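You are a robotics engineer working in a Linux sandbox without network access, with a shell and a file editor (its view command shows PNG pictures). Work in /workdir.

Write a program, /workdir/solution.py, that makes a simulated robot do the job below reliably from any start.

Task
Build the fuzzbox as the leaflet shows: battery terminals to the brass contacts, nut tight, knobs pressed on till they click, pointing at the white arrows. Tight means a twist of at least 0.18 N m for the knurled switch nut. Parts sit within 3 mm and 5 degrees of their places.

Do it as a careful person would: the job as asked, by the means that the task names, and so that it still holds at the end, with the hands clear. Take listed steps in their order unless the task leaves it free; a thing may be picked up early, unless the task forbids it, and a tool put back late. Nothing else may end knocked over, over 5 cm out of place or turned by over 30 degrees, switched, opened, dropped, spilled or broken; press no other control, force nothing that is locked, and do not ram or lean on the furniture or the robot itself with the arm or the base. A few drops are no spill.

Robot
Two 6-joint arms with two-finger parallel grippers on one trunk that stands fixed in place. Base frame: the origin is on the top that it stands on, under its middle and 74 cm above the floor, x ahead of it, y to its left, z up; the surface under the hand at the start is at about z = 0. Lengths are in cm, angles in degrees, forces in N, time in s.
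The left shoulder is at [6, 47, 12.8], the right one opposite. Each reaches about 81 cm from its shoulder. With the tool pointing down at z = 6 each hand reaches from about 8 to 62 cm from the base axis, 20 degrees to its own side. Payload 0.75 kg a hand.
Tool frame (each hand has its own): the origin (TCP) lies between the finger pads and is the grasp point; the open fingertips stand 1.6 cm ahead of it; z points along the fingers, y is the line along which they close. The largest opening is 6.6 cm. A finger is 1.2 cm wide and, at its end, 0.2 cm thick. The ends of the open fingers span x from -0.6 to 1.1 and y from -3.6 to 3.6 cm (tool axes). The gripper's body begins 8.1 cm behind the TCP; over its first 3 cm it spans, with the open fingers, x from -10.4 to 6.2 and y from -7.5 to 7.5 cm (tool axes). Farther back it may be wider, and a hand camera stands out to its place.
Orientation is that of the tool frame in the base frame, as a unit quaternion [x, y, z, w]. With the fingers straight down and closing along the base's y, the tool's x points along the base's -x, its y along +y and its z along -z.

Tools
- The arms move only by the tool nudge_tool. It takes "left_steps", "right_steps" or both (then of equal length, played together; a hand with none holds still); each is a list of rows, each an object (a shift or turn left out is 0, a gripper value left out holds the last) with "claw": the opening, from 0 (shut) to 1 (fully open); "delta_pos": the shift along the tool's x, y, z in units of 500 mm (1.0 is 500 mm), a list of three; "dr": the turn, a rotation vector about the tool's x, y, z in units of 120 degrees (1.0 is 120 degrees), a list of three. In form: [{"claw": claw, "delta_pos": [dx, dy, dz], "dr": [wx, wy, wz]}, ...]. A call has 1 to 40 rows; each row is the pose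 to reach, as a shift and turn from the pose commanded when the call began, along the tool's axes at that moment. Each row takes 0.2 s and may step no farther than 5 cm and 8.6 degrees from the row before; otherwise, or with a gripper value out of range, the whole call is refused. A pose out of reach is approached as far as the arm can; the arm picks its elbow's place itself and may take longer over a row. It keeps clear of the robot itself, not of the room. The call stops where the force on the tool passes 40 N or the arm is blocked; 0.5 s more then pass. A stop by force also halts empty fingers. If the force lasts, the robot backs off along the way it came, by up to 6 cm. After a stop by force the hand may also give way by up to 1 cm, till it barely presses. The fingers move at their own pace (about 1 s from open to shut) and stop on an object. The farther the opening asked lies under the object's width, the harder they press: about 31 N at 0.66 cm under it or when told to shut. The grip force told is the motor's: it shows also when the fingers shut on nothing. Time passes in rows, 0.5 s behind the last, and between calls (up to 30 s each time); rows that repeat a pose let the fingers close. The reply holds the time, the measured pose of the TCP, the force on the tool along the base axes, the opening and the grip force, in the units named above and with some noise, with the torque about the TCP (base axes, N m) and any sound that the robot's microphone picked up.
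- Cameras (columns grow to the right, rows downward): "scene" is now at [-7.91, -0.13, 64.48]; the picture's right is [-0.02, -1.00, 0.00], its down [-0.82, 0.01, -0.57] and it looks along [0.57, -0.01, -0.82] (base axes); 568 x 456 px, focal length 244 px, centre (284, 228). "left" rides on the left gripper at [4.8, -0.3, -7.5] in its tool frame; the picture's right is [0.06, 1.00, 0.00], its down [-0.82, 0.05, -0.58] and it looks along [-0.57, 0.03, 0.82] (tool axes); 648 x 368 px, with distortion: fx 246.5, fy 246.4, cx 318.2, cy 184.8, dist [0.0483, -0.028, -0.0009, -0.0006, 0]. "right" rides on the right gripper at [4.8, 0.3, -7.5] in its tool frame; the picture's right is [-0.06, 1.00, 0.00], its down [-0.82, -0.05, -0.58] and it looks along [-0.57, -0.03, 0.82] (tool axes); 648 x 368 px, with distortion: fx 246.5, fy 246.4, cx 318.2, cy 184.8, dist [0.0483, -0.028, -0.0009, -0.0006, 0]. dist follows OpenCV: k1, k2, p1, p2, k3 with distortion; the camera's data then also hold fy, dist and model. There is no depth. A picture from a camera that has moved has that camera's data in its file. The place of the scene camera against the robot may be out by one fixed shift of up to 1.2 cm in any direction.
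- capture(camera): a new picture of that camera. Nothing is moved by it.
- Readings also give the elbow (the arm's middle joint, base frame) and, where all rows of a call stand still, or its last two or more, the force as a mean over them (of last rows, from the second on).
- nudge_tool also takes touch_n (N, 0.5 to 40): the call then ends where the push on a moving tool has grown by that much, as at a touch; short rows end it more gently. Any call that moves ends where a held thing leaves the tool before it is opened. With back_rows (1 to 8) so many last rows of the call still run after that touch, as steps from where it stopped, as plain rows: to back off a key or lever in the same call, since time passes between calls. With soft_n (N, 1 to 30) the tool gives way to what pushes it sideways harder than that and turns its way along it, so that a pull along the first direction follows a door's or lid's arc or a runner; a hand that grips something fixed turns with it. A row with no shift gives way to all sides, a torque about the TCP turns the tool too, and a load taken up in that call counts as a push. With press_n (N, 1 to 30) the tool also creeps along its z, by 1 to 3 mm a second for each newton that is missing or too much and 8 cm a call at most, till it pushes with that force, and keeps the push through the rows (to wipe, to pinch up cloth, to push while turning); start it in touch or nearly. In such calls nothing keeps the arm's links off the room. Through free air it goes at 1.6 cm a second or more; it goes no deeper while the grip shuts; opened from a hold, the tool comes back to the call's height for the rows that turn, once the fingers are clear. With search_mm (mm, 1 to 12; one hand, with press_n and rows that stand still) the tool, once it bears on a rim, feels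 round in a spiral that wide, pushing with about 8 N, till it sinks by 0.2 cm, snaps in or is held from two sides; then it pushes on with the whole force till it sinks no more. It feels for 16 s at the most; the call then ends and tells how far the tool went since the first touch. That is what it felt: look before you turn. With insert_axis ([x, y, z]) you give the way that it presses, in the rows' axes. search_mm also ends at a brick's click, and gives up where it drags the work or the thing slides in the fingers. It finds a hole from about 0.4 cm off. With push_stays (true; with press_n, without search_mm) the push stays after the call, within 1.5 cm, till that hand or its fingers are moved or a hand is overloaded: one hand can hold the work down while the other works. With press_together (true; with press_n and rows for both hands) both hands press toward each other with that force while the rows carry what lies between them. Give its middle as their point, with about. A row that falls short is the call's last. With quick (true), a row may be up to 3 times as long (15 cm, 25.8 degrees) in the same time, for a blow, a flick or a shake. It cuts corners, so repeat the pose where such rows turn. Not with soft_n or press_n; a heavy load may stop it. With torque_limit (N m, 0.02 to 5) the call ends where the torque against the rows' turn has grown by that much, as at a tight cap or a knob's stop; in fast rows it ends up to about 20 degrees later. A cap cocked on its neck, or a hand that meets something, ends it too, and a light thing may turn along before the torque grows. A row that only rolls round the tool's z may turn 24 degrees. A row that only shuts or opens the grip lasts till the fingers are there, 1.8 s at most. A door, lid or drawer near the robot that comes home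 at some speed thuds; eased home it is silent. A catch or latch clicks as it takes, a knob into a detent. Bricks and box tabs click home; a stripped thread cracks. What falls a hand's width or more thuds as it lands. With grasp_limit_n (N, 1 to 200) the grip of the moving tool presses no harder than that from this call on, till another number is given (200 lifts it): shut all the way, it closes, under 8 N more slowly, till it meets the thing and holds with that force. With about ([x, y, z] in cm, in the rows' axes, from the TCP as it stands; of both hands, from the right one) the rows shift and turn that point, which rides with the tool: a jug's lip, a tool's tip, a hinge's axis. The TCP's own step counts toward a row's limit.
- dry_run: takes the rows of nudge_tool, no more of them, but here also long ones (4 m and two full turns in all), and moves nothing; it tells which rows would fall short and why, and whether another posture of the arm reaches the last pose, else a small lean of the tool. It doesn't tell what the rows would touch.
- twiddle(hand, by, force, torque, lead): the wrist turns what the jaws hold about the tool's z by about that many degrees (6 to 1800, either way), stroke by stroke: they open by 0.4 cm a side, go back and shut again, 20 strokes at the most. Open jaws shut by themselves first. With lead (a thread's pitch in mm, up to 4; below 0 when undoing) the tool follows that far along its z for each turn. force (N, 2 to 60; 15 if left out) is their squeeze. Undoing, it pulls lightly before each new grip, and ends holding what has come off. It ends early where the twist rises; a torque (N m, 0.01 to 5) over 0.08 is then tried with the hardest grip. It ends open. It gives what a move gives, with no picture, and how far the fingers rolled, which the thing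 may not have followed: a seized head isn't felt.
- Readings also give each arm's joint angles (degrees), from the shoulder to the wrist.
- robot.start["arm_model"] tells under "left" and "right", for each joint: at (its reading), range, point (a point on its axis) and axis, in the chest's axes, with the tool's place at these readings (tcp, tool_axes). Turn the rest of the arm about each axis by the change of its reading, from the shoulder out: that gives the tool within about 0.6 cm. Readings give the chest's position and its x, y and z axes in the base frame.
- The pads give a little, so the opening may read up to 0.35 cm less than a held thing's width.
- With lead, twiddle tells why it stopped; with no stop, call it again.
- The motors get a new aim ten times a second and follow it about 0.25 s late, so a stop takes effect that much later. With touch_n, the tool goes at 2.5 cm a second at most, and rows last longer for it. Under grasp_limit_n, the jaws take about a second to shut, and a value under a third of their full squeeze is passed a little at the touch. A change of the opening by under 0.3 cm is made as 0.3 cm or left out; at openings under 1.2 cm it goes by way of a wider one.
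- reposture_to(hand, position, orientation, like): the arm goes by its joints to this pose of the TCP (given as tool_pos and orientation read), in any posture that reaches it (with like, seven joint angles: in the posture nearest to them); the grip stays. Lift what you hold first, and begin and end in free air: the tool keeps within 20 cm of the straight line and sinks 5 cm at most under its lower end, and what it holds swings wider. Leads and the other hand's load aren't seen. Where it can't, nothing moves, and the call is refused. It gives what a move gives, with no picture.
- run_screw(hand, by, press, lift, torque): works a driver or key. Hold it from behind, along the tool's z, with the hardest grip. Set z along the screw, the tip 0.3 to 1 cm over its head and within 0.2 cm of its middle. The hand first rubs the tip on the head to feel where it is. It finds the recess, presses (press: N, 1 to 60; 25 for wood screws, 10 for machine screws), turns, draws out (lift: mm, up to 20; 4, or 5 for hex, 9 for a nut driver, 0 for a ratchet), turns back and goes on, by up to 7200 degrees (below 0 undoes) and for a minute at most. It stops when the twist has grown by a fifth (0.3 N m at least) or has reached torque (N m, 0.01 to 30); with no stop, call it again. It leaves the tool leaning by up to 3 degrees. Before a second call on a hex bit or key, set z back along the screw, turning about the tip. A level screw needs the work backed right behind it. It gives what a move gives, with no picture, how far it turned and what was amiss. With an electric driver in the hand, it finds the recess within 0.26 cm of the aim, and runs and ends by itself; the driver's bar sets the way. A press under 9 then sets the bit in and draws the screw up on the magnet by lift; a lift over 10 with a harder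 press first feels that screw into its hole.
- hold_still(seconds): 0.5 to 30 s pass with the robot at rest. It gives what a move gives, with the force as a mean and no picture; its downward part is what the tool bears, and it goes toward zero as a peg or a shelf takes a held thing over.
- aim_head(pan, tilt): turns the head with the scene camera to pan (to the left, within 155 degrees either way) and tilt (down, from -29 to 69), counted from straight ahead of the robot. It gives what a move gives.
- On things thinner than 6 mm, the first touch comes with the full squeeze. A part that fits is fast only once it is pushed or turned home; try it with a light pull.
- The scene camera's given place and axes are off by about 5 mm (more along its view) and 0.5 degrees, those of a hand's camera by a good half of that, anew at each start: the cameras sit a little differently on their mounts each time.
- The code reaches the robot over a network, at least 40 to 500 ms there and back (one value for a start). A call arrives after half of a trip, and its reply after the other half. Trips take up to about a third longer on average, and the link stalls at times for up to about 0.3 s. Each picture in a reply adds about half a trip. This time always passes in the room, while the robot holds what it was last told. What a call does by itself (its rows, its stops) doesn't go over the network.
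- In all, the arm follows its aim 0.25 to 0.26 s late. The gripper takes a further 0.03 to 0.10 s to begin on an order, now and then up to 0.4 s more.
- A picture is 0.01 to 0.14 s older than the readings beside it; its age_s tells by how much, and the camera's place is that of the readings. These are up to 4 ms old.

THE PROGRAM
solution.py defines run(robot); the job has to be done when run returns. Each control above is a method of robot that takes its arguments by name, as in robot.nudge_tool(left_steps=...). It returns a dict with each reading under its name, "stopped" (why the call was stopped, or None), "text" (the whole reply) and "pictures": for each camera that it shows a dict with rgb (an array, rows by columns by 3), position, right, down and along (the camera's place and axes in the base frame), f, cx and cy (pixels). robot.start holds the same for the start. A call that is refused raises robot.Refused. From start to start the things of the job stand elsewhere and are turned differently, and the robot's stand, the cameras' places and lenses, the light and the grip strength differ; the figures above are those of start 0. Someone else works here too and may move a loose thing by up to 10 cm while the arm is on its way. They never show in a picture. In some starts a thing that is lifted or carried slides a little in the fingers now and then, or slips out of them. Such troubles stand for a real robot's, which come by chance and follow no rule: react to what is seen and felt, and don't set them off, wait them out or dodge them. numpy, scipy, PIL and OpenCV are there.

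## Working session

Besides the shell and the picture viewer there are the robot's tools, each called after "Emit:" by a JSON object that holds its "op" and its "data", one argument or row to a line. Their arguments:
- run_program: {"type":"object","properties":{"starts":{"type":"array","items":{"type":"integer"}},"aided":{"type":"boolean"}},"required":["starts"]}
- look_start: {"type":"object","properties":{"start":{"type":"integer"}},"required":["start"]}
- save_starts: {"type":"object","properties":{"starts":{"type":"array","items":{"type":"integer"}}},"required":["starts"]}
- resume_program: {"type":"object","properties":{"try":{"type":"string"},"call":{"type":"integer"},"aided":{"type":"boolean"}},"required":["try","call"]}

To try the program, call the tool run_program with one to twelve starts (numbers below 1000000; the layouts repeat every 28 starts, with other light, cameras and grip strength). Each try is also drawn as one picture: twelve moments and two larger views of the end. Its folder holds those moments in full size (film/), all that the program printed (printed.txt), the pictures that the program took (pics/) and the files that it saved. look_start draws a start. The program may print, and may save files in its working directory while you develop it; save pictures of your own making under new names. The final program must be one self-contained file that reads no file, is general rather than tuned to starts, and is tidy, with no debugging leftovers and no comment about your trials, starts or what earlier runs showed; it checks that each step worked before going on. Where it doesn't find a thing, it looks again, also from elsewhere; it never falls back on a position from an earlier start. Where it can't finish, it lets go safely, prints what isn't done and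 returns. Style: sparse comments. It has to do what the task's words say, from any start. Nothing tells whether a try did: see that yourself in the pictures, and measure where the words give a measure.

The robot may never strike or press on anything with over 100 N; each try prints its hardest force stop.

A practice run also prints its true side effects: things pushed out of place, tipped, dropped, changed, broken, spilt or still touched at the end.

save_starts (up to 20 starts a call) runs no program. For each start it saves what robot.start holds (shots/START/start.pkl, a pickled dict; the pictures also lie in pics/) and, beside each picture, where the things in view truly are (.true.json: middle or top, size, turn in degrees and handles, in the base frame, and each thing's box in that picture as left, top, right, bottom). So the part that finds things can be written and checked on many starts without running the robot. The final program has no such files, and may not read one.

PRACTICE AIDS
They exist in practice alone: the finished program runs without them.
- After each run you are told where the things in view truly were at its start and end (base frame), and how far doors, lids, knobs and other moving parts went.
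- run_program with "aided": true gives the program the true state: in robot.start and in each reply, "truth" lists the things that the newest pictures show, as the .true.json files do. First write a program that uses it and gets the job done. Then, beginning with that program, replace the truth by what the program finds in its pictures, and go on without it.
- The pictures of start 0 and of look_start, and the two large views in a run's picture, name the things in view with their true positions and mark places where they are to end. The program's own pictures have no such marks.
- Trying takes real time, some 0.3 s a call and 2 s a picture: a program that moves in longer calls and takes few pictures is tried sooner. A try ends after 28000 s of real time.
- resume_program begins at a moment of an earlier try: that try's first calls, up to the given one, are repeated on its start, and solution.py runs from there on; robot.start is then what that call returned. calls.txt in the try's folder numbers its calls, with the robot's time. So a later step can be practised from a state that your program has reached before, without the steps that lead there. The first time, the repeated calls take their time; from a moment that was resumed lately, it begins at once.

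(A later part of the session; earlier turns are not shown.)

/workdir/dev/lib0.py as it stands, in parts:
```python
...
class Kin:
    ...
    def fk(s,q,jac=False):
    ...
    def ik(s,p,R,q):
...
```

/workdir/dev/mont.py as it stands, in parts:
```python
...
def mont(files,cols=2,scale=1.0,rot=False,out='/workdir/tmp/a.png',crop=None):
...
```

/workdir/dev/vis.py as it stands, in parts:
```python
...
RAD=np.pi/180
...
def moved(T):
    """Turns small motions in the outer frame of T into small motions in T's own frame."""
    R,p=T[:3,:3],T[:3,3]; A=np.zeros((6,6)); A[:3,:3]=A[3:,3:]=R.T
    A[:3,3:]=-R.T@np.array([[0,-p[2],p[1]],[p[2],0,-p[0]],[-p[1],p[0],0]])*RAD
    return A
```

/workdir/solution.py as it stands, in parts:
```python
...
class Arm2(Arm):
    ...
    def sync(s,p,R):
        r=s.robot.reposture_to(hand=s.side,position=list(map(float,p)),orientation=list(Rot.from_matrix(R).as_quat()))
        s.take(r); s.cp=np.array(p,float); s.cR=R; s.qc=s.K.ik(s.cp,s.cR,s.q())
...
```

View /workdir/tmp/a.png

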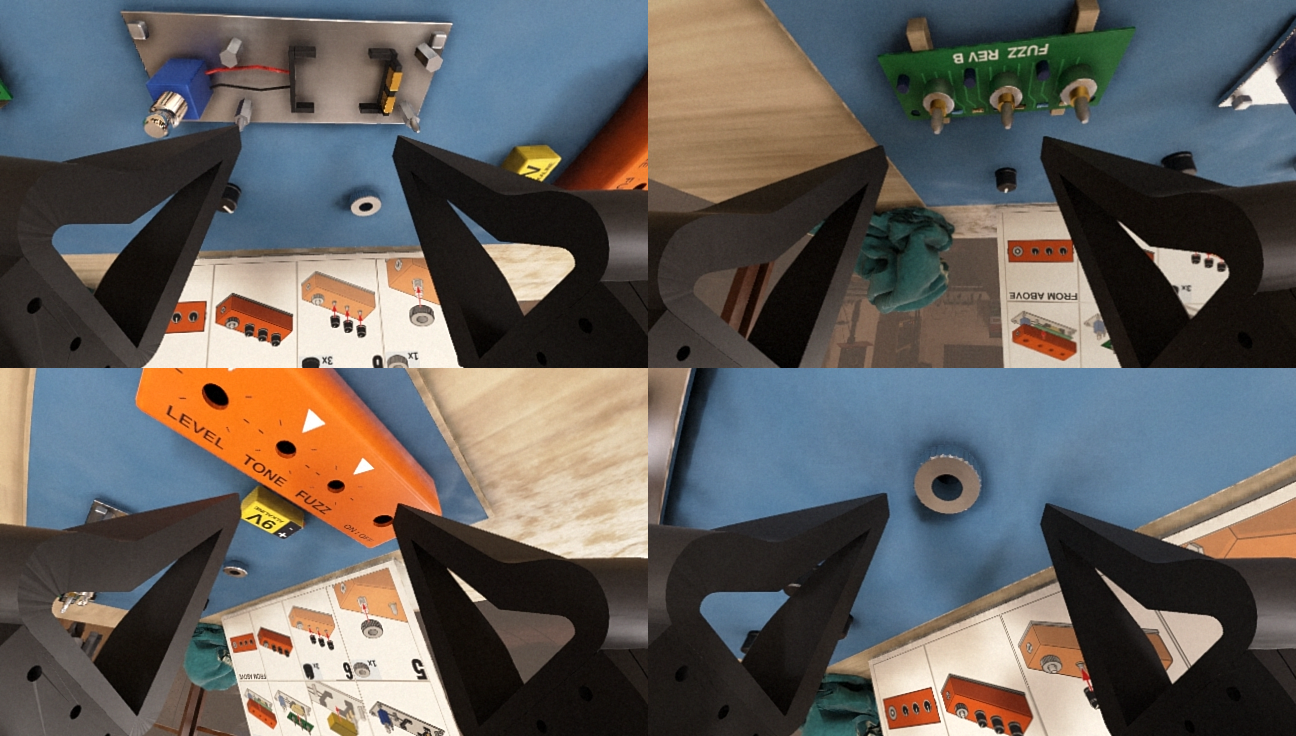

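```bash
cd /workdir && sed -n 1,12p solution.py | cut -c1-200; cat > tmp/l1.py <<'E'
import sys; sys.path.insert(0,'dev')
from dbg import *
from lib0 import Kin
for run,s in (('007',4),('008',3)):
  L=pickle.load(open(glob.glob(f'runs/{run}*/log.pkl')[0],'rb')); st=pickle.load(open(f'shots/{s}/start.pkl','rb'))
  for side in ('left','right'):
    K=Kin(st,side); rows=[]; err=[]
    for e in L:
        if e['kind']!='move' or e['side']!=side: continue
        r=e['r']; qr=np.array(r[side+'_joint angles'])[K.IDX]
        p=np.array(r[side+'_tool_pos']); R=Rot.from_quat(r[side+'_orientation']).as_matrix()
        q=K.ik(p,R,qr); err.append(q-qr); _,_,J=K.fk(q,True)
        rows.append((e['qc']-q,np.sign(q-e['q0'])*(abs(q-e['q0'])>.4),J[2]/RAD,r['clock'],r[side+'_ft_force'],J,r[side+'_wrist_torque']))
    print(run,side,len(rows),'ik-read',np.mean(err,0),np.std(err,0))
    if len(rows)<30: continue
    for j in range(6):
        D=[(r[0][j],r[1][j],r[2][j]) for r in rows if r[1][j]]; y,sg,lv=np.array(D).T; m=lv.mean()
        A=np.c_[1+0*y,sg,(lv-m)/10,sg*(lv-m)/10]; c=np.linalg.lstsq(A,y,rcond=None)[0]; res=y-A@c
        print(' j',j,len(y),'lever',round(m,1),c,'sd',res.std().round(3),'step sd',(np.diff(res).std()/2**.5).round(3))
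    # torque per lag
    tau=np.array([r[5][:3].T@np.array(r[4])/RAD/100+r[5][3:].T@np.array(r[6]) for r in rows]); lag=np.array([r[0] for r in rows])
    print(' Nm/rad',[ (round(np.polyfit(lag[:,j]*RAD,tau[:,j],1)[0]),round(np.corrcoef(lag[:,j],tau[:,j])[0,1],2)) for j in range(6)])
print(st['arm_model']['left'])
E
python3 tmp/l1.py
```

```text
import numpy as np, cv2, pickle, time
from scipy.spatial.transform import Rotation as Rot

def rv(v): return Rot.from_rotvec(np.radians(v)).as_matrix()
def rz(a): return rv([0,0,a])
def ry(a): return rv([0,a,0])
def rx(a): return rv([a,0,0])
DOWN = np.diag([-1.,1,-1])
def down(yaw=0, pitch=0): return rz(yaw) @ ry(-pitch) @ DOWN

LOG=[]
class Arm:
007 left 137 ik-read [ 0.01 -0.01  0.   -0.    0.    0.  ] [0.04 0.05 0.06 0.06 0.07 0.07]
 j 0 45 lever 0.0 [0.02 0.19 0.   0.  ] sd 0.161 step sd 0.161
 j 1 62 lever -41.8 [-0.99  0.91  0.25 -0.15] sd 0.428 step sd 0.452
 j 2 105 lever -28.7 [-0.42  0.53 -0.24 -0.11] sd 0.256 step sd 0.246
 j 3 64 lever 0.3 [0.02 0.23 0.42 0.01] sd 0.263 step sd 0.268
 j 4 114 lever -0.1 [0.06 0.33 0.24 0.14] sd 0.258 step sd 0.197
 j 5 81 lever 0.0 [  0.04   0.32 179.51 278.86] sd 0.246 step sd 0.231
 Nm/rad [(-9, np.float64(-0.11)), (-16, np.float64(-0.31)), (-136, np.float64(-0.88)), (12, np.float64(0.44)), (59, np.float64(0.53)), (1, np.float64(0.23))]
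007 right 117 ik-read [-0.01  0.01 -0.01  0.01  0.01 -0.01] [0.04 0.05 0.07 0.07 0.08 0.08]
 j 0 40 lever 0.0 [-0.01  0.19  0.    0.  ] sd 0.149 step sd 0.172
 j 1 52 lever -45.6 [-1.06  0.99  0.32 -0.25] sd 0.634 step sd 0.668
 j 2 87 lever -30.2 [-0.41  0.57 -0.36  0.26] sd 0.639 step sd 0.614
 j 3 60 lever -0.0 [-0.02  0.21  0.4   0.09] sd 0.267 step sd 0.266
 j 4 88 lever -0.4 [ 0.1   0.32  0.13 -0.04] sd 0.405 step sd 0.409
 j 5 70 lever -0.0 [  -0.01    0.31 -488.57  224.38] sd 0.285 step sd 0.261
 Nm/rad [(18, np.float64(0.2)), (-10, np.float64(-0.25)), (-63, np.float64(-0.62)), (6, np.float64(0.31)), (54, np.float64(0.49)), (0, np.float64(0.08))]
008 left 9 ik-read [ 0.02  0.01  0.01 -0.01  0.01  0.01] [0.04 0.04 0.05 0.04 0.03 0.05]
008 right 10 ik-read [-0.01  0.02 -0.04 -0.02  0.01  0.04] [0.04 0.04 0.05 0.08 0.07 0.07]
{'at': [38.57, -0.99, 0.0, 87.11, -0.04, 94.51, 38.44], 'range': [[-175.0, 175.0], [-104.0, 70.0], [0.0, 0.0], [2.0, 178.0], [-175.0, 175.0], [-105.0, 126.0], [-175.0, 175.0]], 'point': [[6.0, 47.0, -4.8], [6.0, 47.0, 0.0], [6.0, 47.0, 0.0], [10.25, 43.61, 30.1], [25.85, 31.17, 31.45], [33.65, 24.95, 32.13], [33.57, 25.03, 21.66]], 'axis': [[0.0, 0.0, -1.0], [0.6234, 0.7819, 0.0], [0.0, 0.0, 0.0], [0.6234, 0.7819, 0.0], [-0.7801, 0.622, -0.0676], [0.6234, 0.7819, 0.0007], [0.0082, -0.0074, 0.9999]], 'slides': [False, False, False, False, False, False, False], 'tcp': [33.5, 25.1, 12.16], 'tool_axes': [[-1.0, 0.0014, 0.0074], [0.0015, 1.0, 0.0074], [-0.0074, 0.0074, -0.9999]]}
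```

```bash
cd /workdir && df -h . | tail -1 && mkdir -p src && cat > src/1_geom.py <<'E'
"""Builds the fuzzbox: battery, circuit board, cover, switch nut and three knobs.

Lengths are in cm and angles in degrees. Parts are found by colour, then measured by fitting the
edges of small solid models to the hand cameras' pictures. One Kalman filter holds the parts' poses
and the errors of the arms and cameras, so that every picture also calibrates the robot.
"""
import cv2
import numpy as np
from scipy.spatial.transform import Rotation

RAD = np.pi / 180


class Trouble(Exception):
    pass


# ---------------------------------------------------------------- poses

def rot(v):
    return Rotation.from_rotvec(v, degrees=True).as_matrix()


def rotvec(R):
    return Rotation.from_matrix(R).as_rotvec(degrees=True)


def pose(p=(0, 0, 0), R=np.eye(3)):
    T = np.eye(4)
    T[:3, 3], T[:3, :3] = p, R
    return T


def flat(x=0, y=0, z=0, yaw=0):
    return pose((x, y, z), rot([0, 0, yaw]))


def hand_down(p, yaw, pitch=0):
    """Tool pose with the fingers down; at yaw 0 the camera is on the robot's side."""
    return pose(p, rot([0, 0, yaw]) @ rot([0, 180 - pitch, 0]))


def raised(T, height):
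    return pose((0, 0, height)) @ T


def inv(T):
    return pose(-T[:3, :3].T @ T[:3, 3], T[:3, :3].T)


def apply(T, points):
    return np.asarray(points, float) @ T[:3, :3].T + T[:3, 3]


def bump(T, step):
    return T @ pose(step[:3], rot(step[3:]))


def gap(A, B):
    """The step, in the axes of A, that bumps A to B."""
    D = inv(A) @ B
    return np.r_[D[:3, 3], rotvec(D[:3, :3])]


def adjoint(T):
    """Turns a small step of T's parent frame into the step that T makes in its own axes."""
    R, p = T[:3, :3], T[:3, 3]
    A = np.zeros((6, 6))
    A[:3, :3] = A[3:, 3:] = R.T
    A[:3, 3:] = R.T @ np.cross(p, np.eye(3)) * RAD
    return A


def heading(T):
    return np.arctan2(T[1, 0], T[0, 0]) / RAD


def tilt(T):
    return np.arccos(np.clip(T[2, 2], -1, 1)) / RAD


def wrap(angle):
    return (angle + 180) % 360 - 180


def norm(v):
    return np.linalg.norm(v, axis=-1)


def unit(v):
    return v / np.maximum(norm(v), 1e-9)[..., None]


def spread(*sigmas):
    return np.diag(np.square(sigmas, dtype=float))


E
cat > src/2_models.py <<'E'
# ---------------------------------------------------------------- solid models

def tone(rgb):
    """Log brightness and two log colour ratios: a colour cast only shifts them."""
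    r, g, b = np.moveaxis(np.log(np.asarray(rgb, np.float32) + 12), -1, 0)
    return np.stack([(r + g + b) / 3, r - b, g - (r + b) / 2], -1)


# typical colour, spread of brightness, spread of hue
PAINTS = {
    "any": ((128, 128, 128), 9, 9),
    "mat": ((72, 105, 138), .3, .08),
    "wood": ((190, 160, 120), .35, .1),
    "plate": ((150, 138, 132), .6, .08),
    "black": ((33, 31, 32), .35, .2),
    "blue": ((30, 42, 110), .4, .15),
    "brass": ((160, 115, 40), .6, .15),
    "steel": ((130, 125, 122), 1.2, .2),
    "tin": ((140, 125, 112), .5, .1),
    "knurl": ((62, 80, 100), .5, .25),
    "green": ((25, 78, 35), .35, .15),
    "orange": ((235, 115, 40), .3, .15),
    "yellow": ((225, 200, 55), .35, .15),
    "white": ((235, 230, 225), .2, .08),
    "hole": ((25, 18, 18), .6, .5),
    "finger": ((40, 36, 35), .35, 2),
    "light": ((140, 140, 140), .4, 2),
}
PAINT = {name: i for i, name in enumerate(PAINTS)}
TONE = tone([colour for colour, _, _ in PAINTS.values()])
TONE_VAR = np.square([(light, hue, .7 * hue) for _, light, hue in PAINTS.values()])


def line_points(ends):
    points, tangents = [], []
    for a, b in ends:
        n = int(norm(b - a) / .16 + .513) + 1
        points.append(a + (b - a) * ((np.arange(n) + .5) / n)[:, None])
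        tangents.append(np.tile(unit(b - a), (n, 1)))
    return np.vstack(points), np.vstack(tangents)


class Solid:
    """A convex body between two level polygons, both given anticlockwise."""

    def __init__(self, paint, low, high, edges=True):
        self.paint, self.edges = PAINT[paint], edges
        self.low, self.high = low, high = np.array(low, float), np.array(high, float)
        self.z = low[0, 2], high[0, 2]
        self.thin = self.z[1] - self.z[0] < .05
        sides = unit(np.cross(np.roll(low, -1, 0) - low, high - low))
        self.normals = np.vstack([sides, [0, 0, 1], [0, 0, -1]])
        self.offsets = np.r_[(sides * low).sum(1), self.z[1], -self.z[0]]
        self.points, self.tangents = self.rims()

    def rims(self):
        ends = list(zip(self.high, np.roll(self.high, -1, 0)))
        if not self.thin:
            ends += [*zip(self.low, np.roll(self.low, -1, 0)), *zip(self.low, self.high)]
        return line_points(ends)

    def outline(self, eye):
        return self.points, self.tangents


class Cone(Solid):
    def __init__(self, paint, x, y, r0, r1, z0, z1, edges=True):
        self.axis, self.radii = np.array([x, y], float), (r0, r1)
        angles = np.linspace(0, 2 * np.pi, 24 if r0 > .6 else 14, endpoint=False)
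        grow = 2 / (1 + np.cos(angles[1] / 2))
        super().__init__(paint, self.ring(grow * r0, z0, angles), self.ring(grow * r1, z1, angles), edges)

    def ring(self, r, z, angles):
        return np.c_[self.axis + r * np.c_[np.cos(angles), np.sin(angles)], np.full(len(angles), z)]

    def rims(self):
        points, tangents = [], []
        for r, z in list(zip(self.radii, self.z))[int(self.thin):]:
            angles = np.linspace(0, 2 * np.pi, int(r * 41.3) + 6, endpoint=False)
            points.append(self.ring(r, z, angles))
            tangents.append(np.c_[-np.sin(angles), np.cos(angles), 0 * angles])
        return np.vstack(points), np.vstack(tangents)

    def outline(self, eye):
        if self.thin:
            return self.points, self.tangents
        (r0, r1), (z0, z1), away = self.radii, self.z, eye[:2] - self.axis
        cosine = (r0 + (r1 - r0) * (eye[2] - z0) / (z1 - z0)) / max(norm(away), 1e-6)
        angles = np.arctan2(away[1], away[0]) + np.array([1, -1]) * np.arccos(np.clip(cosine, -1, 1))
        points, tangents = line_points(zip(self.ring(r0, z0, angles), self.ring(r1, z1, angles)))
        return np.vstack([self.points, points]), np.vstack([self.tangents, tangents])


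def oblong(x0, x1, y0, y1, z):
    (x0, x1), (y0, y1) = sorted((x0, x1)), sorted((y0, y1))
    return [(x0, y0, z), (x1, y0, z), (x1, y1, z), (x0, y1, z)]


def box(paint, x0, x1, y0, y1, z0, z1, edges=True):
    return Solid(paint, oblong(x0, x1, y0, y1, z0), oblong(x0, x1, y0, y1, z1), edges)


def decal(paint, corners, z):
    return Solid(paint, [(x, y, z) for x, y in corners], [(x, y, z + .005) for x, y in corners])


# Each part has its origin under its middle. On the base, +x is the switch's end and +y the arrows' side.
PLATE_TOP, POST_TOP, PIN_TOP, BUTTON_TOP, COVER_HEIGHT = .3, 2.12, 3.12, 5.63, 3.4
SHAFTS, SWITCH = (-5.6, -2.2, 1.2), 5.6
BOARD_X, BATTERY_X = -1.9, -2.47


def base_model():
    model = [box("mat", -8, 8, -2.9, 2.9, 0, PLATE_TOP - .02, edges=False),
             box("plate", -8, 8, -2.9, 2.9, PLATE_TOP - .02, PLATE_TOP),
             box("blue", SWITCH - .87, SWITCH + .87, -.87, .87, PLATE_TOP, 3.375),
             Cone("steel", SWITCH, 0, .6, .6, 3.375, 4.65),
             Cone("steel", SWITCH, 0, .4, .4, 4.65, 5.15),
             Cone("steel", SWITCH, 0, .5, .5, 5.15, BUTTON_TOP - .12),
             Cone("steel", SWITCH, 0, .5, .35, BUTTON_TOP - .12, BUTTON_TOP),
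             box("black", .03, .3, -1.67, 1.67, PLATE_TOP, 1.11),
             box("black", -5.28, -5, -1.41, 1.41, PLATE_TOP, 1.59)]
    for side in (1, -1):
        model += [box("black", -1.06, .3, side * 1.41, side * 1.67, PLATE_TOP, 1.11),
                  box("black", -5.28, -3.91, side * 1.41, side * 1.67, PLATE_TOP, 1.11),
                  box("brass", -5.45, -5.01, side * .17, side * 1.1, .69, 2)]
        for end in (1, -1):
            model += [Cone("any", BOARD_X + end * 4.9, side * 1.6, .42, .42, PLATE_TOP, POST_TOP, edges=False),
                      box("any", end * 7.1, end * 7.7, side * 2, side * 2.6, PLATE_TOP, .8, edges=False)]
        model.append(Cone("any", BOARD_X + side * 4.9, 1.6, .22, .15, POST_TOP, PIN_TOP, edges=False))
    return model


def battery_model():
    return [box("yellow", -.68, 2.4, -1.3, 1.3, 0, 1.75),
            box("black", -2.05, -.68, -1.3, 1.3, 0, 1.75),
            box("any", -2.4, -2.05, -1, 1, .45, 1.3, edges=False),
            box("any", -.5, 2.05, -1.05, 1.05, 1.75, 1.755, edges=False)]


def board_model():
    model = [box("green", -5.5, 5.5, -2.2, 2.2, 0, .16)]
    for x in np.subtract(SHAFTS, BOARD_X):
        model += [Cone("any", x, 0, .8, .8, .16, 1.14, edges=False),
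                  Cone("tin", x, 0, .8, .8, 1.14, 1.17),
                  Cone("brass", x, 0, .4, .4, 1.17, 1.67),
                  Cone("steel", x, 0, .29, .29, 1.67, 2.55),
                  Cone("steel", x, 0, .29, .15, 2.55, 2.9)]
    return model + [Cone("any", x, -.85, .3, .3, .16, 1, edges=False) for x in (-2, 1.45, 4.7)]


def cover_model():
    top, shoulder = COVER_HEIGHT, COVER_HEIGHT - .15
    model = [box("orange", -8, 8, -2.9, 2.9, 0, shoulder),
             Solid("orange", oblong(-8, 8, -2.9, 2.9, shoulder), oblong(-7.85, 7.85, -2.75, 2.75, top)),
             Cone("any", SWITCH, 0, .65, .65, top, top + .005, edges=False)]
    for x in SHAFTS:
        model += [Cone("any", x, 0, .48, .48, top, top + .005, edges=False),
                  decal("white", [(x, 1.2), (x + .48, 2.25), (x - .48, 2.25)], top)]
    return model


def nut_model():
    return [Cone("knurl", 0, 0, 1.4, 1.4, 0, 1.17),
            Cone("tin", 0, 0, 1.33, 1.33, 1.17, 1.2),
            Cone("hole", 0, 0, .6, .6, 1.2, 1.205)]


def knob_model():
    return [Cone("black", 0, 0, 1, .89, 0, 1.7), box("white", -.115, .115, 0, .92, 1.7, 1.71)]


def finger_section(side, opening, z):
    """Corners of a finger's cross section at height z of the tool frame."""
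    x0, x1, y0, y1 = np.array([-.127, .866, -.025, .1]) + (1.7 - z) * np.array([-.362, .224, .102, .39])
    return oblong(x0, x1, side * (opening / 2 + y0), side * (opening / 2 + y1), z)


def fingers_model(opening):
    model = [box("light", -90, 90, -90, 90, 30, 31, edges=False)]
    for side in (1, -1):
        model += [Solid("finger", finger_section(side, opening, -1.4), finger_section(side, opening, 1.7)),
                  box("any", -3, 4, side * (opening / 2 - .2), side * (opening / 2 + 3), -5, -1.3, edges=False)]
    return model


def cast(scene, eye, rays):
    """Distance to, and paint of, the first solid along each ray."""
    nearest, paint = np.full(len(rays), np.inf), np.zeros(len(rays), int)
    for model, T in scene:
        origin, directions = apply(inv(T), eye), (rays @ T[:3, :3]).T
        for solid in model:
            slope = solid.normals @ directions
            t = (solid.offsets - solid.normals @ origin)[:, None] / np.where(abs(slope) < 1e-9, 1e-9, slope)
            enter, leave = np.where(slope < 0, t, -np.inf).max(0), np.where(slope < 0, np.inf, t).min(0)
            hit = (enter < leave) & (enter > 0) & (enter < nearest)
            nearest[hit], paint[hit] = enter[hit], solid.paint
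    return nearest, paint


E
python3 - <<'E'
import sys; sys.path.insert(0,'/workdir/dev')
import vis, numpy as np
ns={}; exec(open('/workdir/src/1_geom.py').read()+open('/workdir/src/2_models.py').read(),ns)
T=vis.pose((1,2,3),vis.rot([20,30,40]))
print(abs(ns['adjoint'](T)-vis.moved(T)).max())
d=np.array([.01,.02,-.01,.1,-.05,.07]); print(ns['gap'](T,ns['bump'](np.eye(4),d)@T), ns['adjoint'](T)@d)
print(ns['hand_down']((0,0,0),0,10)[:3,:3].round(2))
for k in 'base battery board cover nut knob'.split(): print(k,sum(len(s.points) for s in ns[k+'_model']() if s.edges))
E
```

```text
/dev/vda        252G  1.6G   80G   2% /
0.0
[ 0.0160325   0.00626635 -0.00390472  0.00684311 -0.05447955  0.11993811] [ 0.01603493  0.00627426 -0.00390126  0.00684311 -0.05447955  0.11993811]
[[-0.98  0.    0.17]
 [ 0.    1.    0.  ]
 [-0.17  0.   -0.98]]
base 1366
battery 352
board 842
cover 1261
nut 216
knob 107
```

```bash
cd /workdir && cat > src/3_vision.py <<'E'
# ---------------------------------------------------------------- pictures

def sample(image, uv):
    grid = uv.astype(np.float32).reshape(len(uv), -1, 2)
    values = cv2.remap(image, grid[..., 0], grid[..., 1], cv2.INTER_LINEAR, borderMode=cv2.BORDER_REPLICATE)
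    return values.reshape(*uv.shape[:-1], -1)


def camera_pose(picture):
    axes = np.array([picture["right"], picture["down"], picture["along"]]).T
    return pose(picture["position"], Rotation.from_matrix(axes).as_matrix())


class View:
    def __init__(self, picture):
        self.image = picture["rgb"].astype(np.float32)
        self.tone = tone(cv2.GaussianBlur(self.image, (0, 0), .7))
        self.focal = np.array([picture["f"], picture.get("fy", picture["f"])])
        self.centre = np.array([picture["cx"], picture["cy"]])
        self.distortion = np.array(picture.get("dist", np.zeros(5)), float)
        self.T = camera_pose(picture)
        self.free = np.ones(self.image.shape[:2], bool)

    def pixels(self, points):
        u, v = np.moveaxis(points[..., :2] / np.maximum(points[..., 2:], .3), -1, 0)
        k1, k2, p1, p2, k3 = self.distortion
        r2 = np.minimum(u * u + v * v, 3)
        radial = 1 + r2 * (k1 + r2 * (k2 + r2 * k3))
        return self.centre + self.focal * np.stack([u * radial + 2 * p1 * u * v + p2 * (r2 + 2 * u * u),
                                                    v * radial + 2 * p2 * u * v + p1 * (r2 + 2 * v * v)], -1)

    def project(self, points):
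        return self.pixels(apply(inv(self.T), points))

    def rays(self, uv):
        K = np.array([[self.focal[0], 0, self.centre[0]], [0, self.focal[1], self.centre[1]], [0, 0, 1]])
        xy = cv2.undistortPoints(np.array(uv, float).reshape(-1, 1, 2), K, self.distortion).reshape(-1, 2)
        return np.c_[xy, np.ones(len(xy))] @ self.T[:3, :3].T

    def on_level(self, uv, z):
        rays = self.rays(uv)
        return self.T[:3, 3] + rays * (z - self.T[2, 3]) / np.minimum(rays[:, 2:], -1e-3)

    def shows(self, uv):
        size = np.array(self.free.shape[::-1])
        i = np.clip(np.round(uv).astype(int), 0, size - 1)
        return ((uv > 3) & (uv < size - 4)).all(-1) & self.free[i[..., 1], i[..., 0]]

    def hide_fingers(self, hand, opening):
        mask = np.zeros(self.free.shape, np.uint8)
        for side in (1, -1):
            wedge = finger_section(side, opening, 1.7) + finger_section(side, opening, -4.6)
            root = [(x, side * y, z) for x, z in ((1.8, -2.4), (-2.4, -4.6)) for y in (opening / 2 + .7, 12)]
            for corners in (wedge, root):
                hull = cv2.convexHull(np.round(self.project(apply(hand, corners))).astype(np.int32))
                cv2.fillConvexPoly(mask, hull, 1)
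        self.free = cv2.dilate(mask, np.ones((9, 9), np.uint8)) == 0


class Edges:
    """The edge points of a model that a view should show, with the colour step across each."""

    def __init__(self, view, model, T, others, spacing=2.5):
        eye, to_camera = view.T[:3, 3], inv(view.T) @ T
        solids = [solid for solid in model if solid.edges]
        outlines = [solid.outline(apply(inv(T), eye)) for solid in solids]
        points, tangents = (np.vstack(column) for column in zip(*outlines))
        own = np.repeat([solid.paint for solid in solids], [len(p) for p, _ in outlines])
        seen = apply(to_camera, points)
        uv = view.pixels(seen)
        along = view.pixels(seen + .01 * tangents @ to_camera[:3, :3].T) - uv
        index = np.flatnonzero((seen[:, 2] > 2) & view.shows(uv) & (norm(along) * seen[:, 2] > .002 * view.focal[0]))

        world = apply(T, points[index])
        depth, rays = norm(world - eye), unit(world - eye)
        across = unit(np.cross(rays, tangents[index] @ T[:3, :3].T))
        probes = rays + np.array([-2.4, -.6, .6, 2.4])[:, None, None] / view.focal[0] * across
        hit, paint = (a.reshape(4, -1) for a in cast([(model, T), *others], eye, probes.reshape(-1, 3)))
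        paint[np.isinf(hit)] = PAINT["mat"]
        a, b, nearest = paint[1], paint[2], hit[1:3].min(0)
        step = TONE[b] - TONE[a]
        weights = step / (TONE_VAR[a] + TONE_VAR[b])
        contrast = (weights * step).sum(1)
        keep = np.flatnonzero((paint[0] == a) & (paint[3] == b) & (contrast > 1.4) & (abs(nearest - depth) < .3)
                              & ((a == own[index]) | (b == own[index])))
        cells = np.round(uv[index[keep]] / spacing).astype(int) @ [1, 1000] + (a[keep] * 30 + b[keep]) * 10 ** 6
        keep = keep[np.unique(cells, return_index=True)[1]]

        self.view, self.index = view, index[keep]
        self.points, self.uv = points[self.index], uv[self.index]
        self.weights = weights[keep] / contrast[keep, None]
        normals = unit(along[self.index] @ [[0, 1], [-1, 0]])
        outward = ((view.project(world[keep] + .01 * across[keep]) - self.uv) * normals).sum(1)
        self.normals = normals * np.sign(outward)[:, None]

    def profiles(self, image, uv, reach):
        offsets = np.arange(-reach, reach + .25, .5)
        line = uv[:, None] + offsets[:, None] * self.normals[:, None]
        sideways = (self.normals @ [[0, 1], [-1, 0]])[:, None]
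        return offsets, sum(sample(image, line + k * sideways) for k in (-1, 0, 1)) / 3

    def measure(self, reach):
        """How far along its normal each edge lies in the picture, and whether it is there at all."""
        offsets, tones = self.profiles(self.view.tone, self.uv, reach + 1.5)
        level = (tones * self.weights[:, None]).sum(2)
        rise, offsets = level[:, 6:] - level[:, :-6], offsets[3:-3]
        peaks = np.zeros_like(rise)
        peaks[:, 1:-1] = rise[:, 1:-1] * (rise[:, 1:-1] >= rise[:, :-2]) * (rise[:, 1:-1] > rise[:, 2:])
        best = np.argmax(np.minimum(peaks, .9) * np.exp(-.5 * (offsets / reach) ** 2), 1)
        shift = offsets[best]
        for _ in range(2):
            _, colours = self.profiles(self.view.image, self.uv + shift[:, None] * self.normals, 2.25)
            before = colours[:, :2].mean(1)
            jump = colours[:, -2:].mean(1) - before
            past = ((colours.mean(1) - before) * jump).sum(1) / np.maximum((jump * jump).sum(1), 1)
            shift = shift + np.clip(5 * (.5 - past), -1, 1)
        clear = (peaks[np.arange(len(best)), best] > .2) & (norm(jump) > 10)
        return shift, clear & self.view.shows(self.uv + shift[:, None] * self.normals)

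    def linearise(self, T):
        to_camera = inv(self.view.T) @ T
        seen = apply(to_camera, self.points)
        uv = self.view.pixels(seen)
        slope = np.stack([((self.view.pixels(seen + .01 * axis) - uv) * self.normals).sum(1) / .01
                          for axis in to_camera[:3, :3].T], 1)
        return ((uv - self.uv) * self.normals).sum(1), np.c_[slope, np.cross(self.points, slope) * RAD]


class Fit:
    """The pose of a model that best fits a view's edges and a prior pose with covariance."""

    def __init__(self, view, model, prior, covariance, others=(), turns=None):
        self.T, self.info = prior, np.zeros((6, 6))
        self.expected = self.count = self.share = self.surprise = 0
        stiffness = np.linalg.inv(covariance)
        edges = Edges(view, model, prior, others, spacing=5)
        if len(edges.uv) < 6:
            return
        slope = edges.linearise(prior)[1]
        doubt = np.sqrt(np.percentile(((slope @ covariance) * slope).sum(1), 80))
        if turns is None:
            step = min(10, 5 / RAD / (np.ptp(edges.uv, axis=0).max() / 2))
            count = int(2.5 * np.sqrt(covariance[5, 5]) / step + .5)
            turns = step * np.arange(-count, count + 1)
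        if doubt > 1.5 or len(turns) > 1:
            self.search(view, model, others, stiffness, np.clip(3 * doubt, 8, 90), turns)
        for reach in (6, 4, 2.5, 2.5):
            edges = Edges(view, model, self.T, others)
            if len(edges.uv) < 8:
                return
            shift, clear = edges.measure(reach)
            for scale in np.maximum(1.3 * reach / np.array([1, 2, 3, 3]), 1.7):
                now, slope = edges.linearise(self.T)
                miss = shift - now
                weight = clear * np.maximum(1 - (miss / scale) ** 2, 0) ** 2
                weight *= 4 / max(1, weight.sum() / 40)
                info = slope.T @ (slope * weight[:, None])
                pull = slope.T @ (weight * miss) - stiffness @ gap(prior, self.T)
                self.T = bump(self.T, np.linalg.solve(info + stiffness, pull))
        self.edges, self.found, self.info = edges, clear & (abs(miss) < 1.2), info
        self.expected, self.count, self.share = len(self.found), self.found.sum(), self.found.mean()
        step = gap(prior, self.T)
        self.surprise = np.sqrt(step @ stiffness @ step)

    def search(self, view, model, others, stiffness, reach, turns):
        steps = 2. * np.arange(-(reach // 2), reach // 2 + 1)
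        shifts = np.stack(np.meshgrid(steps, steps), -1).reshape(-1, 2)
        soft, prior, best = cv2.GaussianBlur(view.tone, (0, 0), 1), self.T, -1
        for turn in turns:
            T = prior @ flat(yaw=turn)
            edges = Edges(view, model, T, others, spacing=5)
            if len(edges.uv) < 6:
                continue
            uv, across = edges.uv[:, None] + shifts, 2 * edges.normals[:, None]
            rise = ((sample(soft, uv + across) - sample(soft, uv - across)) * edges.weights[:, None]).sum(2)
            score = (np.clip(rise, -.1, .6) * view.shows(uv)).mean(0) * (1 - .15 * (norm(shifts) / reach) ** 2)
            if score.max() > best:
                best, slope = score.max(), edges.linearise(T)[1]
                weighted = slope.T * 4 / len(slope)
                pull = weighted @ edges.normals @ shifts[score.argmax()]
                self.T = bump(T, np.linalg.solve(weighted @ slope + stiffness, pull))


E
cat > src/4_belief.py <<'E'
# ---------------------------------------------------------------- estimation

class Frame:
    """A pose with its derivative by the filter's state."""

    def __init__(self, T, slope):
        self.T, self.slope = T, slope

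    def __matmul__(self, other):
        return Frame(self.T @ other.T, adjoint(other.T) @ self.slope + other.slope)

    def inverse(self):
        T = inv(self.T)
        return Frame(T, -adjoint(T) @ self.slope)


class Belief:
    SIZE = 120
    MODEL_ERROR = spread(.015, .015, .03, .15, .15, .1)

    def __init__(self):
        self.x, self.P, self.used = np.zeros(self.SIZE), np.zeros((self.SIZE, self.SIZE)), 0

    def add(self, covariance):
        slot = slice(self.used, self.used + 6)
        self.used += 6
        self.reset(slot, covariance)
        return slot

    def reset(self, slot, covariance):
        self.x[slot], self.P[slot], self.P[:, slot] = 0, 0, 0
        self.P[slot, slot] = covariance

    def fade(self, slot, keep, sigmas):
        self.x[slot] *= keep
        self.P[slot] *= keep[:, None]
        self.P[:, slot] *= keep
        self.P[slot, slot] += np.diag((1 - keep ** 2) * sigmas ** 2)

    def frame(self, T, slot):
        return Frame(bump(T, self.x[slot]), np.eye(self.SIZE)[slot])

    def covariance(self, frame):
        return frame.slope @ self.P @ frame.slope.T + spread(.004, .004, .004, .03, .03, .03)

    def update(self, frame, step, info):
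        """Takes in a fit that moved a frame by step, with the information that its picture gave."""
        S = self.covariance(frame)
        soften = np.linalg.inv(np.eye(6) + info @ self.MODEL_ERROR)
        pull, info = soften @ (info @ step + np.linalg.solve(S, step)), soften @ info
        cross = self.P @ frame.slope.T
        gain = cross @ np.linalg.inv(np.eye(6) + info @ S)
        self.x += gain @ pull
        self.P -= gain @ info @ cross.T
        self.P = (self.P + self.P.T) / 2


class Part:
    """A thing whose pose is kept against its parent: the room, a hand or the base."""

    def __init__(self, belief, name, model, size):
        self.belief, self.name, self.model, self.size = belief, name, model, np.array(size, float)
        self.slot, self.parent, self.local = belief.add(np.zeros((6, 6))), None, None

    def put(self, local, covariance, parent=None):
        self.parent, self.local = parent, local
        self.belief.reset(self.slot, covariance)

    def loosen(self, covariance):
        self.belief.P[self.slot, self.slot] += covariance

    def frame(self):
        own = self.belief.frame(self.local, self.slot)
        return own if self.parent is None else self.parent.frame() @ own

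    @property
    def T(self):
        return self.frame().T

    @property
    def relative(self):
        return bump(self.local, self.belief.x[self.slot])


E
cat > src/5_arm.py <<'E'
# ---------------------------------------------------------------- arms

class Arm:
    """One arm: its kinematics, the errors of its readings, and moves that allow for its friction."""

    JOINTS = [0, 1, 3, 4, 5, 6]
    PLAY = np.array([.07, .1, .1, .15, .15, .15])
    # How far a joint stays behind its aim: by sag and by friction, each plus a part per cm of gravity's lever
    SAG, SAG_RATE = np.array([0, .1, -1.1, 0, .07, 0]), np.array([0, .027, -.024, .04, .02, 0])
    RUB, RUB_RATE = np.array([.2, .15, .4, .25, .32, .32]), np.array([0, -.018, -.005, 0, 0, 0])
    LEAST_REVERSAL = np.array([.04, .2, .1, .1, .1, .15])

    def __init__(self, robot, side, belief):
        self.robot, self.side, self.belief = robot, side, belief
        start = robot.start
        spec, chest = start["arm_model"][side], np.array(start["chest position"])
        self.q0, self.limits = (np.array(spec[key])[self.JOINTS] for key in ("at", "range"))
        self.pivots, self.axes = np.array(spec["point"])[self.JOINTS] + chest, unit(np.array(spec["axis"])[self.JOINTS])
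        self.tool0 = pose(spec["tcp"] + chest, Rotation.from_matrix(np.transpose(spec["tool_axes"])).as_matrix())
        self.mount = inv(self.read_pose(start)) @ camera_pose(start["pictures"][side])
        self.offsets = belief.add(spread(1.5, 2, 2, 2, 2, 2))
        self.flex = belief.add(spread(0, .015, .015, .02, .02, 0))
        self.play = belief.add(spread(*self.PLAY))
        into_camera = adjoint(self.mount)
        self.mount_error = belief.add(into_camera @ spread(.22, .22, .27, .3, .3, .3) @ into_camera.T)
        self.q, self.way, self.trim = self.q0, np.ones(6), np.zeros((2, 6))
        self.read(start)
        self.sent = self.read_pose(start)

    def read_pose(self, reply):
        return pose(reply[self.side + "_tool_pos"], Rotation.from_quat(reply[self.side + "_orientation"]).as_matrix())

    def read(self, reply):
        self.opening, self.force = reply[self.side + "_gripper_width"], np.array(reply[self.side + "_ft_force"])
        self.stands_at(self.solve(self.read_pose(reply), np.array(reply[self.side + "_joint angles"])[self.JOINTS]))

    def stands_at(self, q):
        travel = abs(q - self.q)
        self.belief.fade(self.play, np.exp(-travel / 25 - travel.max() / 100 - .3 * np.tanh(travel)), self.PLAY)
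        self.q = q

    def forward(self, q):
        """The tool's pose, and its shift and turn per degree of each joint."""
        T, axes, pivots = np.eye(4), [], []
        for axis, pivot, R in zip(self.axes, self.pivots, rot(self.axes * (q - self.q0)[:, None])):
            axes.append(T[:3, :3] @ axis)
            pivots.append(apply(T, pivot))
            T = T @ pose(pivot - R @ pivot, R)
        T = T @ self.tool0
        return T, np.vstack([np.cross(axes, T[:3, 3] - pivots).T * RAD, np.transpose(axes)])

    def solve(self, T, q):
        for _ in range(25):
            now, J = self.forward(q)
            miss = np.r_[T[:3, 3] - now[:3, 3], rotvec(T[:3, :3] @ now[:3, :3].T)]
            step = np.linalg.solve(J.T @ J + 1e-5 * np.eye(6), J.T @ miss)
            q = q + step / max(1, abs(step).max() / 20)
            if abs(step).max() < 1e-3:
                break
        return q

    def levers(self, q):
        return self.forward(q)[1][2] / RAD

    def error(self, q):
        """True minus read joint angles."""
        x = self.belief.x
        return x[self.offsets] + x[self.play] + x[self.flex] * (self.levers(q) + [0, 45, 30, 0, 0, 0])

    def frame(self):
        T, J = self.forward(self.q + self.error(self.q))
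        J = np.vstack([T[:3, :3].T @ J[:3], T[:3, :3].T @ J[3:]])
        slope = np.zeros((6, Belief.SIZE))
        slope[:, self.offsets] = slope[:, self.play] = J
        slope[:, self.flex] = J * (self.levers(self.q) + [0, 45, 30, 0, 0, 0])
        return Frame(T, slope)

    @property
    def T(self):
        return self.frame().T

    def camera(self):
        return self.frame() @ self.belief.frame(self.mount, self.mount_error)

    def look(self):
        view = View(self.robot.capture(camera=self.side)["pictures"][self.side])
        self.stands_at(self.solve(view.T @ inv(self.mount), self.q))
        view.T, view.arm = self.camera().T, self
        view.hide_fingers(self.T, self.opening)
        return view

    def joints_for(self, T, q):
        """The reading at which the tool truly stands at T, or None if that is out of easy reach."""
        true = self.solve(T, q + self.error(q))
        q = true - self.error(true - self.error(q))
        easy = (q > self.limits[:, 0] + 4).all() and (q < self.limits[:, 1] - 4).all() and q[2] > 8 and q[4] > 8
        return q if easy and norm(self.forward(true)[0][:3, 3] - T[:3, 3]) < .01 else None

    def posture(self, T):
        """Like joints_for, from scratch: elbow up and the wrist not wound."""
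        away = T[:3, 3] - self.pivots[0]
        swing = -np.arctan2(away[1], away[0]) / RAD
        return self.joints_for(T, np.array([swing, 10, 90, 0, 80, wrap(swing + heading(T) - 180)]))

    def lag(self, q, way):
        levers = self.levers(q)
        return (self.SAG + self.SAG_RATE * levers + way * (self.RUB + self.RUB_RATE * levers)
                + np.where(way > 0, *self.trim))

    def path(self, stops, pace):
        """Joint readings along straight lines through the stops; the wrist rolls the way that is open."""
        T, q, path = self.T, self.q, []
        for stop in stops:
            end = self.posture(stop)
            if end is None:
                raise Trouble(f"the {self.side} arm can't reach {np.round(stop[:3, 3])}")
            roll = end[5] - q[5] - (end[0] - q[0])
            rest = rotvec(stop[:3, :3] @ (rot([0, 0, roll]) @ T[:3, :3]).T)
            shift, first = stop[:3, 3] - T[:3, 3], q
            count = int(max(norm(shift) / 2.5, (abs(roll) + norm(rest)) / 6.5) / pace) + 1
            for s in np.arange(1, count + 1) / count:
                q = self.joints_for(pose(T[:3, 3] + s * shift, rot(s * rest) @ rot([0, 0, s * roll]) @ T[:3, :3]), q)
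                if q is None:
                    q = first + s * (end - first)
                path.append(q)
            T = stop
        return path

    def move(self, *stops, pace=1., opening=None, **options):
        path, at, way, aims = self.path(stops, pace), self.q, self.way, []
        for q in path:
            follows = (q - at) * way > 0
            turns_back = (q - at) * way < -self.LEAST_REVERSAL
            way, at = np.where(turns_back, -way, way), np.where(follows | turns_back, q, at)
            aims.append(at + self.lag(at, way) - way * self.LEAST_REVERSAL * ~(follows | turns_back))
        before = self.q
        reply = self.send([self.forward(aim)[0] for aim in aims + aims[-1:] * 2], opening, **options)
        if reply["stopped"] is None:
            moved = (self.q - before) * way > .08
            miss = np.clip(aims[-1] - self.q - self.lag(self.q, way), -.6, .6)
            self.trim += np.array([way > 0, way < 0]) * np.where(moved, .5 * miss, np.where(miss * way > 0, miss, 0))
        self.way = way
        return reply

    def send(self, poses, opening=None, **options):
        """Commands the poses in turn, in rows short enough for the robot."""
        rows, last = [], self.sent
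        for T in poses:
            step = gap(last, T)
            count = int(max(norm(step[:3]) / 4.8, norm(step[3:]) / 8.3)) + 1
            rows += [bump(last, step * (i + 1) / count) for i in range(count)]
            last = T
        size = int(np.ceil(len(rows) / np.ceil(len(rows) / 20)))
        for i in range(0, len(rows), size):
            steps = [gap(self.sent, T) for T in rows[i:i + size]]
            steps = [{"delta_pos": list(step[:3] / 50), "dr": list(step[3:] / 120)} for step in steps]
            if opening is not None:
                steps[0]["claw"] = float(np.clip(opening / 6.6, 0, 1))
            reply = self.robot.nudge_tool(**{self.side + "_steps": steps}, **options)
            self.sent = rows[i:i + size][-1]
            self.read(reply)
            if reply["stopped"]:
                break
        return reply


E
cat > dev/build.py <<'E'
import glob,sys
src=''.join(open(f).read() for f in sorted(glob.glob('/workdir/src/[0-9]*.py')))
open('/workdir/dev/sol.py','w').write(src)
tail=sys.argv[1:] 
open('/workdir/solution.py','w').write(src+''.join('\n\n'+open(t).read() for t in tail))
E
cat > dev/rec.py <<'E'
import pickle as _pk, time as _tm
class Rec:
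    """dev only: records every call"""
    def __init__(s, robot):
        s._r=robot; s.start=robot.start; s.Refused=robot.Refused; s.log=[dict(name='start',args={},reply=s._pack(robot.start))]; s.n=0
    def _pack(s,r):
        r=dict(r); r['pictures']={k:{**p,'rgb':cv2.imencode('.png',p['rgb'])[1]} for k,p in r.get('pictures',{}).items()}
        return r
    def __getattr__(s,name):
        if name.startswith('_'): raise AttributeError(name)
        def call(**k):
            s.n+=1
            r=getattr(s._r,name)(**k); s.log.append(dict(name=name,args=k,reply=s._pack(r),n=s.n)); s.last=r; return r
        return call
    def note(s,**k): s.log.append(dict(name='note',n=s.n,**k))
    def save(s): _pk.dump(s.log,open('log.pkl','wb'))
E
python3 - <<'E'
import pickle,numpy as np
for s in range(0,28,3):
    d=pickle.load(open(f'/workdir/shots/{s}/start.pkl','rb')); print(s,d['chest position'],d['chest axes'][0],d['head pan, tilt'],d['pictures']['scene']['position'],round(d['pictures']['scene']['f']))
print(d.keys())
E
```

```text
0 [-0.02, -0.01, 12.8] [1.0, -0.0004, 0.0] [-0.9, 55.1] [-7.91 -0.13 64.48] 244
3 [0.0, -0.0, 12.8] [1.0, -0.0004, 0.0] [1.0, 55.2] [-7.92  0.14 64.47] 258
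6 [0.01, 0.01, 12.8] [1.0, -0.0004, 0.0] [5.6, 59.9] [-8.57  0.74 63.83] 219
9 [0.0, 0.0, 12.79] [1.0, -0.0004, 0.0] [20.5, 57.0] [-8.65  2.75 64.2 ] 212
12 [0.01, -0.01, 12.82] [1.0, -0.0004, 0.0] [2.8, 58.8] [-8.4   0.38 63.98] 212
15 [0.02, 0.0, 12.8] [1.0, -0.0004, 0.0] [10.8, 60.0] [-8.69  1.39 63.81] 252
18 [0.01, -0.03, 12.8] [1.0, -0.0004, 0.0] [11.4, 51.5] [-7.64  1.7  65.  ] 295
21 [0.01, 0.01, 12.81] [1.0, -0.0004, 0.0] [-1.4, 49.8] [-7.28 -0.2  65.25] 215
24 [0.01, 0.01, 12.8] [1.0, -0.0004, 0.0] [5.3, 59.9] [-8.58  0.7  63.83] 240
27 [0.01, 0.01, 12.8] [1.0, -0.0004, 0.0] [7.9, 46.3] [-6.98  1.25 65.8 ] 271
dict_keys(['stopped', 'text', 'clock', 'left_tool_pos', 'left_orientation', 'left_ft_force', 'left_wrist_torque', 'left_gripper_width', 'left_gripper_force', 'left_joint angles', 'left_elbow', 'right_tool_pos', 'right_orientation', 'right_ft_force', 'right_wrist_torque', 'right_gripper_width', 'right_gripper_force', 'right_joint angles', 'right_elbow', 'chest position', 'chest axes', 'head pan, tilt', 'pictures', 'arm_model'])
```

```bash
cd /workdir && python3 dev/build.py && cat > dev/d.py <<'E'
import sys,pickle,glob,json,os; sys.path.insert(0,'/workdir/dev')
from sol import *
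from mont import mont
np.set_printoptions(precision=2,suppress=True,linewidth=200)
def unpack(r):
    r=dict(r); r['pictures']={k:{**p,'rgb':cv2.imdecode(p['rgb'],1)} for k,p in r.get('pictures',{}).items()}; return r
def rundir(n): return glob.glob(f'/workdir/runs/{int(n):03d}_*')[0]
def load(n): return pickle.load(open(rundir(n)+'/log.pkl','rb'))
def shot(s):
    return pickle.load(open(f'/workdir/shots/{s}/start.pkl','rb')), json.load(open(glob.glob(f'/workdir/shots/{s}/pics/*scene*.true.json')[0]))['things']
def bgr(v): return np.ascontiguousarray(v.image[...,::-1].astype(np.uint8))
E
cat > tmp/s1.py <<'E'
import sys; sys.path.insert(0,'dev')
from d import *
ims=[]
for s in range(28):
    st,th=shot(s); v=View(st['pictures']['scene'])
    b=[t for t in th if 'parts board' in t['name']][0]; c=np.array(b['centre'])
    x=np.arange(c[0]+16,c[0]-22,-1/7); y=np.arange(c[1]+34,c[1]-34,-1/7); Y,X=np.meshgrid(y,x)
    uv=v.project(np.stack([X,Y,0*X+1.8],-1)); im=sample(v.image,uv)
    t=tone(im[60:170,60:420]).reshape(-1,3); m=t[:,1]<-.15
    print(s,np.median(t[m],0),np.percentile(t[m],[3,97],axis=0).T.round(2).tolist(), 'wood',np.median(tone(im[-20:,300:]).reshape(-1,3),0))
    if s in (0,2,5,6,9,12,13,16,19,21,24,27): ims.append(np.ascontiguousarray(im[...,::-1].astype(np.uint8)))
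mont(ims,3)
E
python3 tmp/s1.py
```

```text
0 [ 4.7  -0.59  0.05] [[3.88, 4.83], [-0.65, -0.3], [0.0, 0.44]] wood [5.   0.32 0.04]
1 [ 4.59 -0.52  0.05] [[3.99, 4.71], [-0.57, -0.25], [-0.0, 0.16]] wood [4.93 0.39 0.05]
2 [ 4.42 -0.53  0.07] [[3.89, 4.6], [-0.58, -0.27], [0.02, 0.16]] wood [4.83 0.4  0.07]
3 [ 4.66 -0.63  0.07] [[4.07, 4.78], [-0.69, -0.34], [0.02, 0.11]] wood [5.03 0.26 0.06]
4 [ 4.53 -0.51  0.03] [[3.85, 4.65], [-0.56, -0.26], [-0.02, 0.05]] wood [4.9  0.42 0.03]
5 [ 4.48 -0.45  0.05] [[4.11, 4.59], [-0.51, -0.27], [0.0, 0.07]] wood [4.86 0.47 0.05]
6 [ 4.85 -0.46  0.03] [[4.45, 4.98], [-0.51, -0.29], [-0.01, 0.05]] wood [5.19 0.4  0.03]
7 [ 4.63 -0.41  0.03] [[4.26, 4.76], [-0.47, -0.26], [-0.0, 0.06]] wood [4.96 0.46 0.04]
8 [ 4.24 -0.68  0.04] [[3.71, 4.47], [-0.75, -0.26], [-0.06, 0.09]] wood [4.68 0.25 0.03]
9 [ 4.57 -0.34  0.03] [[4.26, 4.69], [-0.39, -0.23], [-0.01, 0.05]] wood [4.97 0.54 0.04]
10 [ 4.38 -0.43  0.06] [[3.98, 4.56], [-0.48, -0.28], [0.02, 0.09]] wood [4.78 0.5  0.07]
11 [ 4.46 -0.51  0.06] [[3.94, 4.6], [-0.57, -0.31], [0.01, 0.09]] wood [4.84 0.43 0.06]
12 [ 4.49 -0.61  0.09] [[4.01, 4.63], [-0.68, -0.3], [0.02, 0.12]] wood [4.86 0.32 0.08]
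13 [ 4.38 -0.54  0.06] [[3.83, 4.52], [-0.61, -0.26], [-0.0, 0.36]] wood [4.8  0.38 0.06]
14 [ 4.51 -0.52  0.07] [[4.14, 4.64], [-0.58, -0.34], [0.02, 0.09]] wood [4.87 0.43 0.07]
15 [ 4.5  -0.44  0.05] [[4.04, 4.62], [-0.51, -0.3], [0.0, 0.08]] wood [4.86 0.49 0.05]
16 [ 4.62 -0.35  0.03] [[4.34, 4.76], [-0.4, -0.28], [0.01, 0.05]] wood [4.92 0.57 0.03]
17 [ 4.44 -0.43  0.06] [[4.07, 4.62], [-0.49, -0.28], [0.01, 0.08]] wood [4.83 0.52 0.06]
18 [ 4.43 -0.55  0.04] [[3.98, 4.56], [-0.61, -0.29], [-0.02, 0.07]] wood [4.9  0.38 0.04]
19 [ 4.55 -0.5   0.05] [[3.99, 4.68], [-0.56, -0.25], [-0.0, 0.11]] wood [4.95 0.43 0.05]
20 [ 4.55 -0.48  0.09] [[4.19, 4.66], [-0.54, -0.3], [0.04, 0.11]] wood [4.92 0.45 0.09]
21 [ 4.57 -0.64  0.04] [[3.83, 4.74], [-0.71, -0.23], [-0.05, 0.42]] wood [4.98 0.26 0.03]
22 [ 4.38 -0.55  0.08] [[4.02, 4.51], [-0.6, -0.33], [0.03, 0.1]] wood [4.77 0.4  0.07]
23 [ 4.69 -0.51  0.05] [[4.14, 4.8], [-0.56, -0.3], [0.0, 0.07]] wood [5.04 0.38 0.05]
24 [ 4.45 -0.58  0.07] [[3.95, 4.58], [-0.63, -0.35], [0.02, 0.1]] wood [4.86 0.35 0.06]
25 [ 4.42 -0.38  0.03] [[4.01, 4.56], [-0.44, -0.25], [-0.02, 0.06]] wood [4.82 0.56 0.03]
26 [ 4.51 -0.57  0.06] [[4.02, 4.66], [-0.63, -0.28], [0.0, 0.1]] wood [4.91 0.35 0.05]
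27 [ 4.45 -0.54  0.04] [[3.9, 4.57], [-0.6, -0.3], [-0.01, 0.07]] wood [4.85 0.38 0.04]
```

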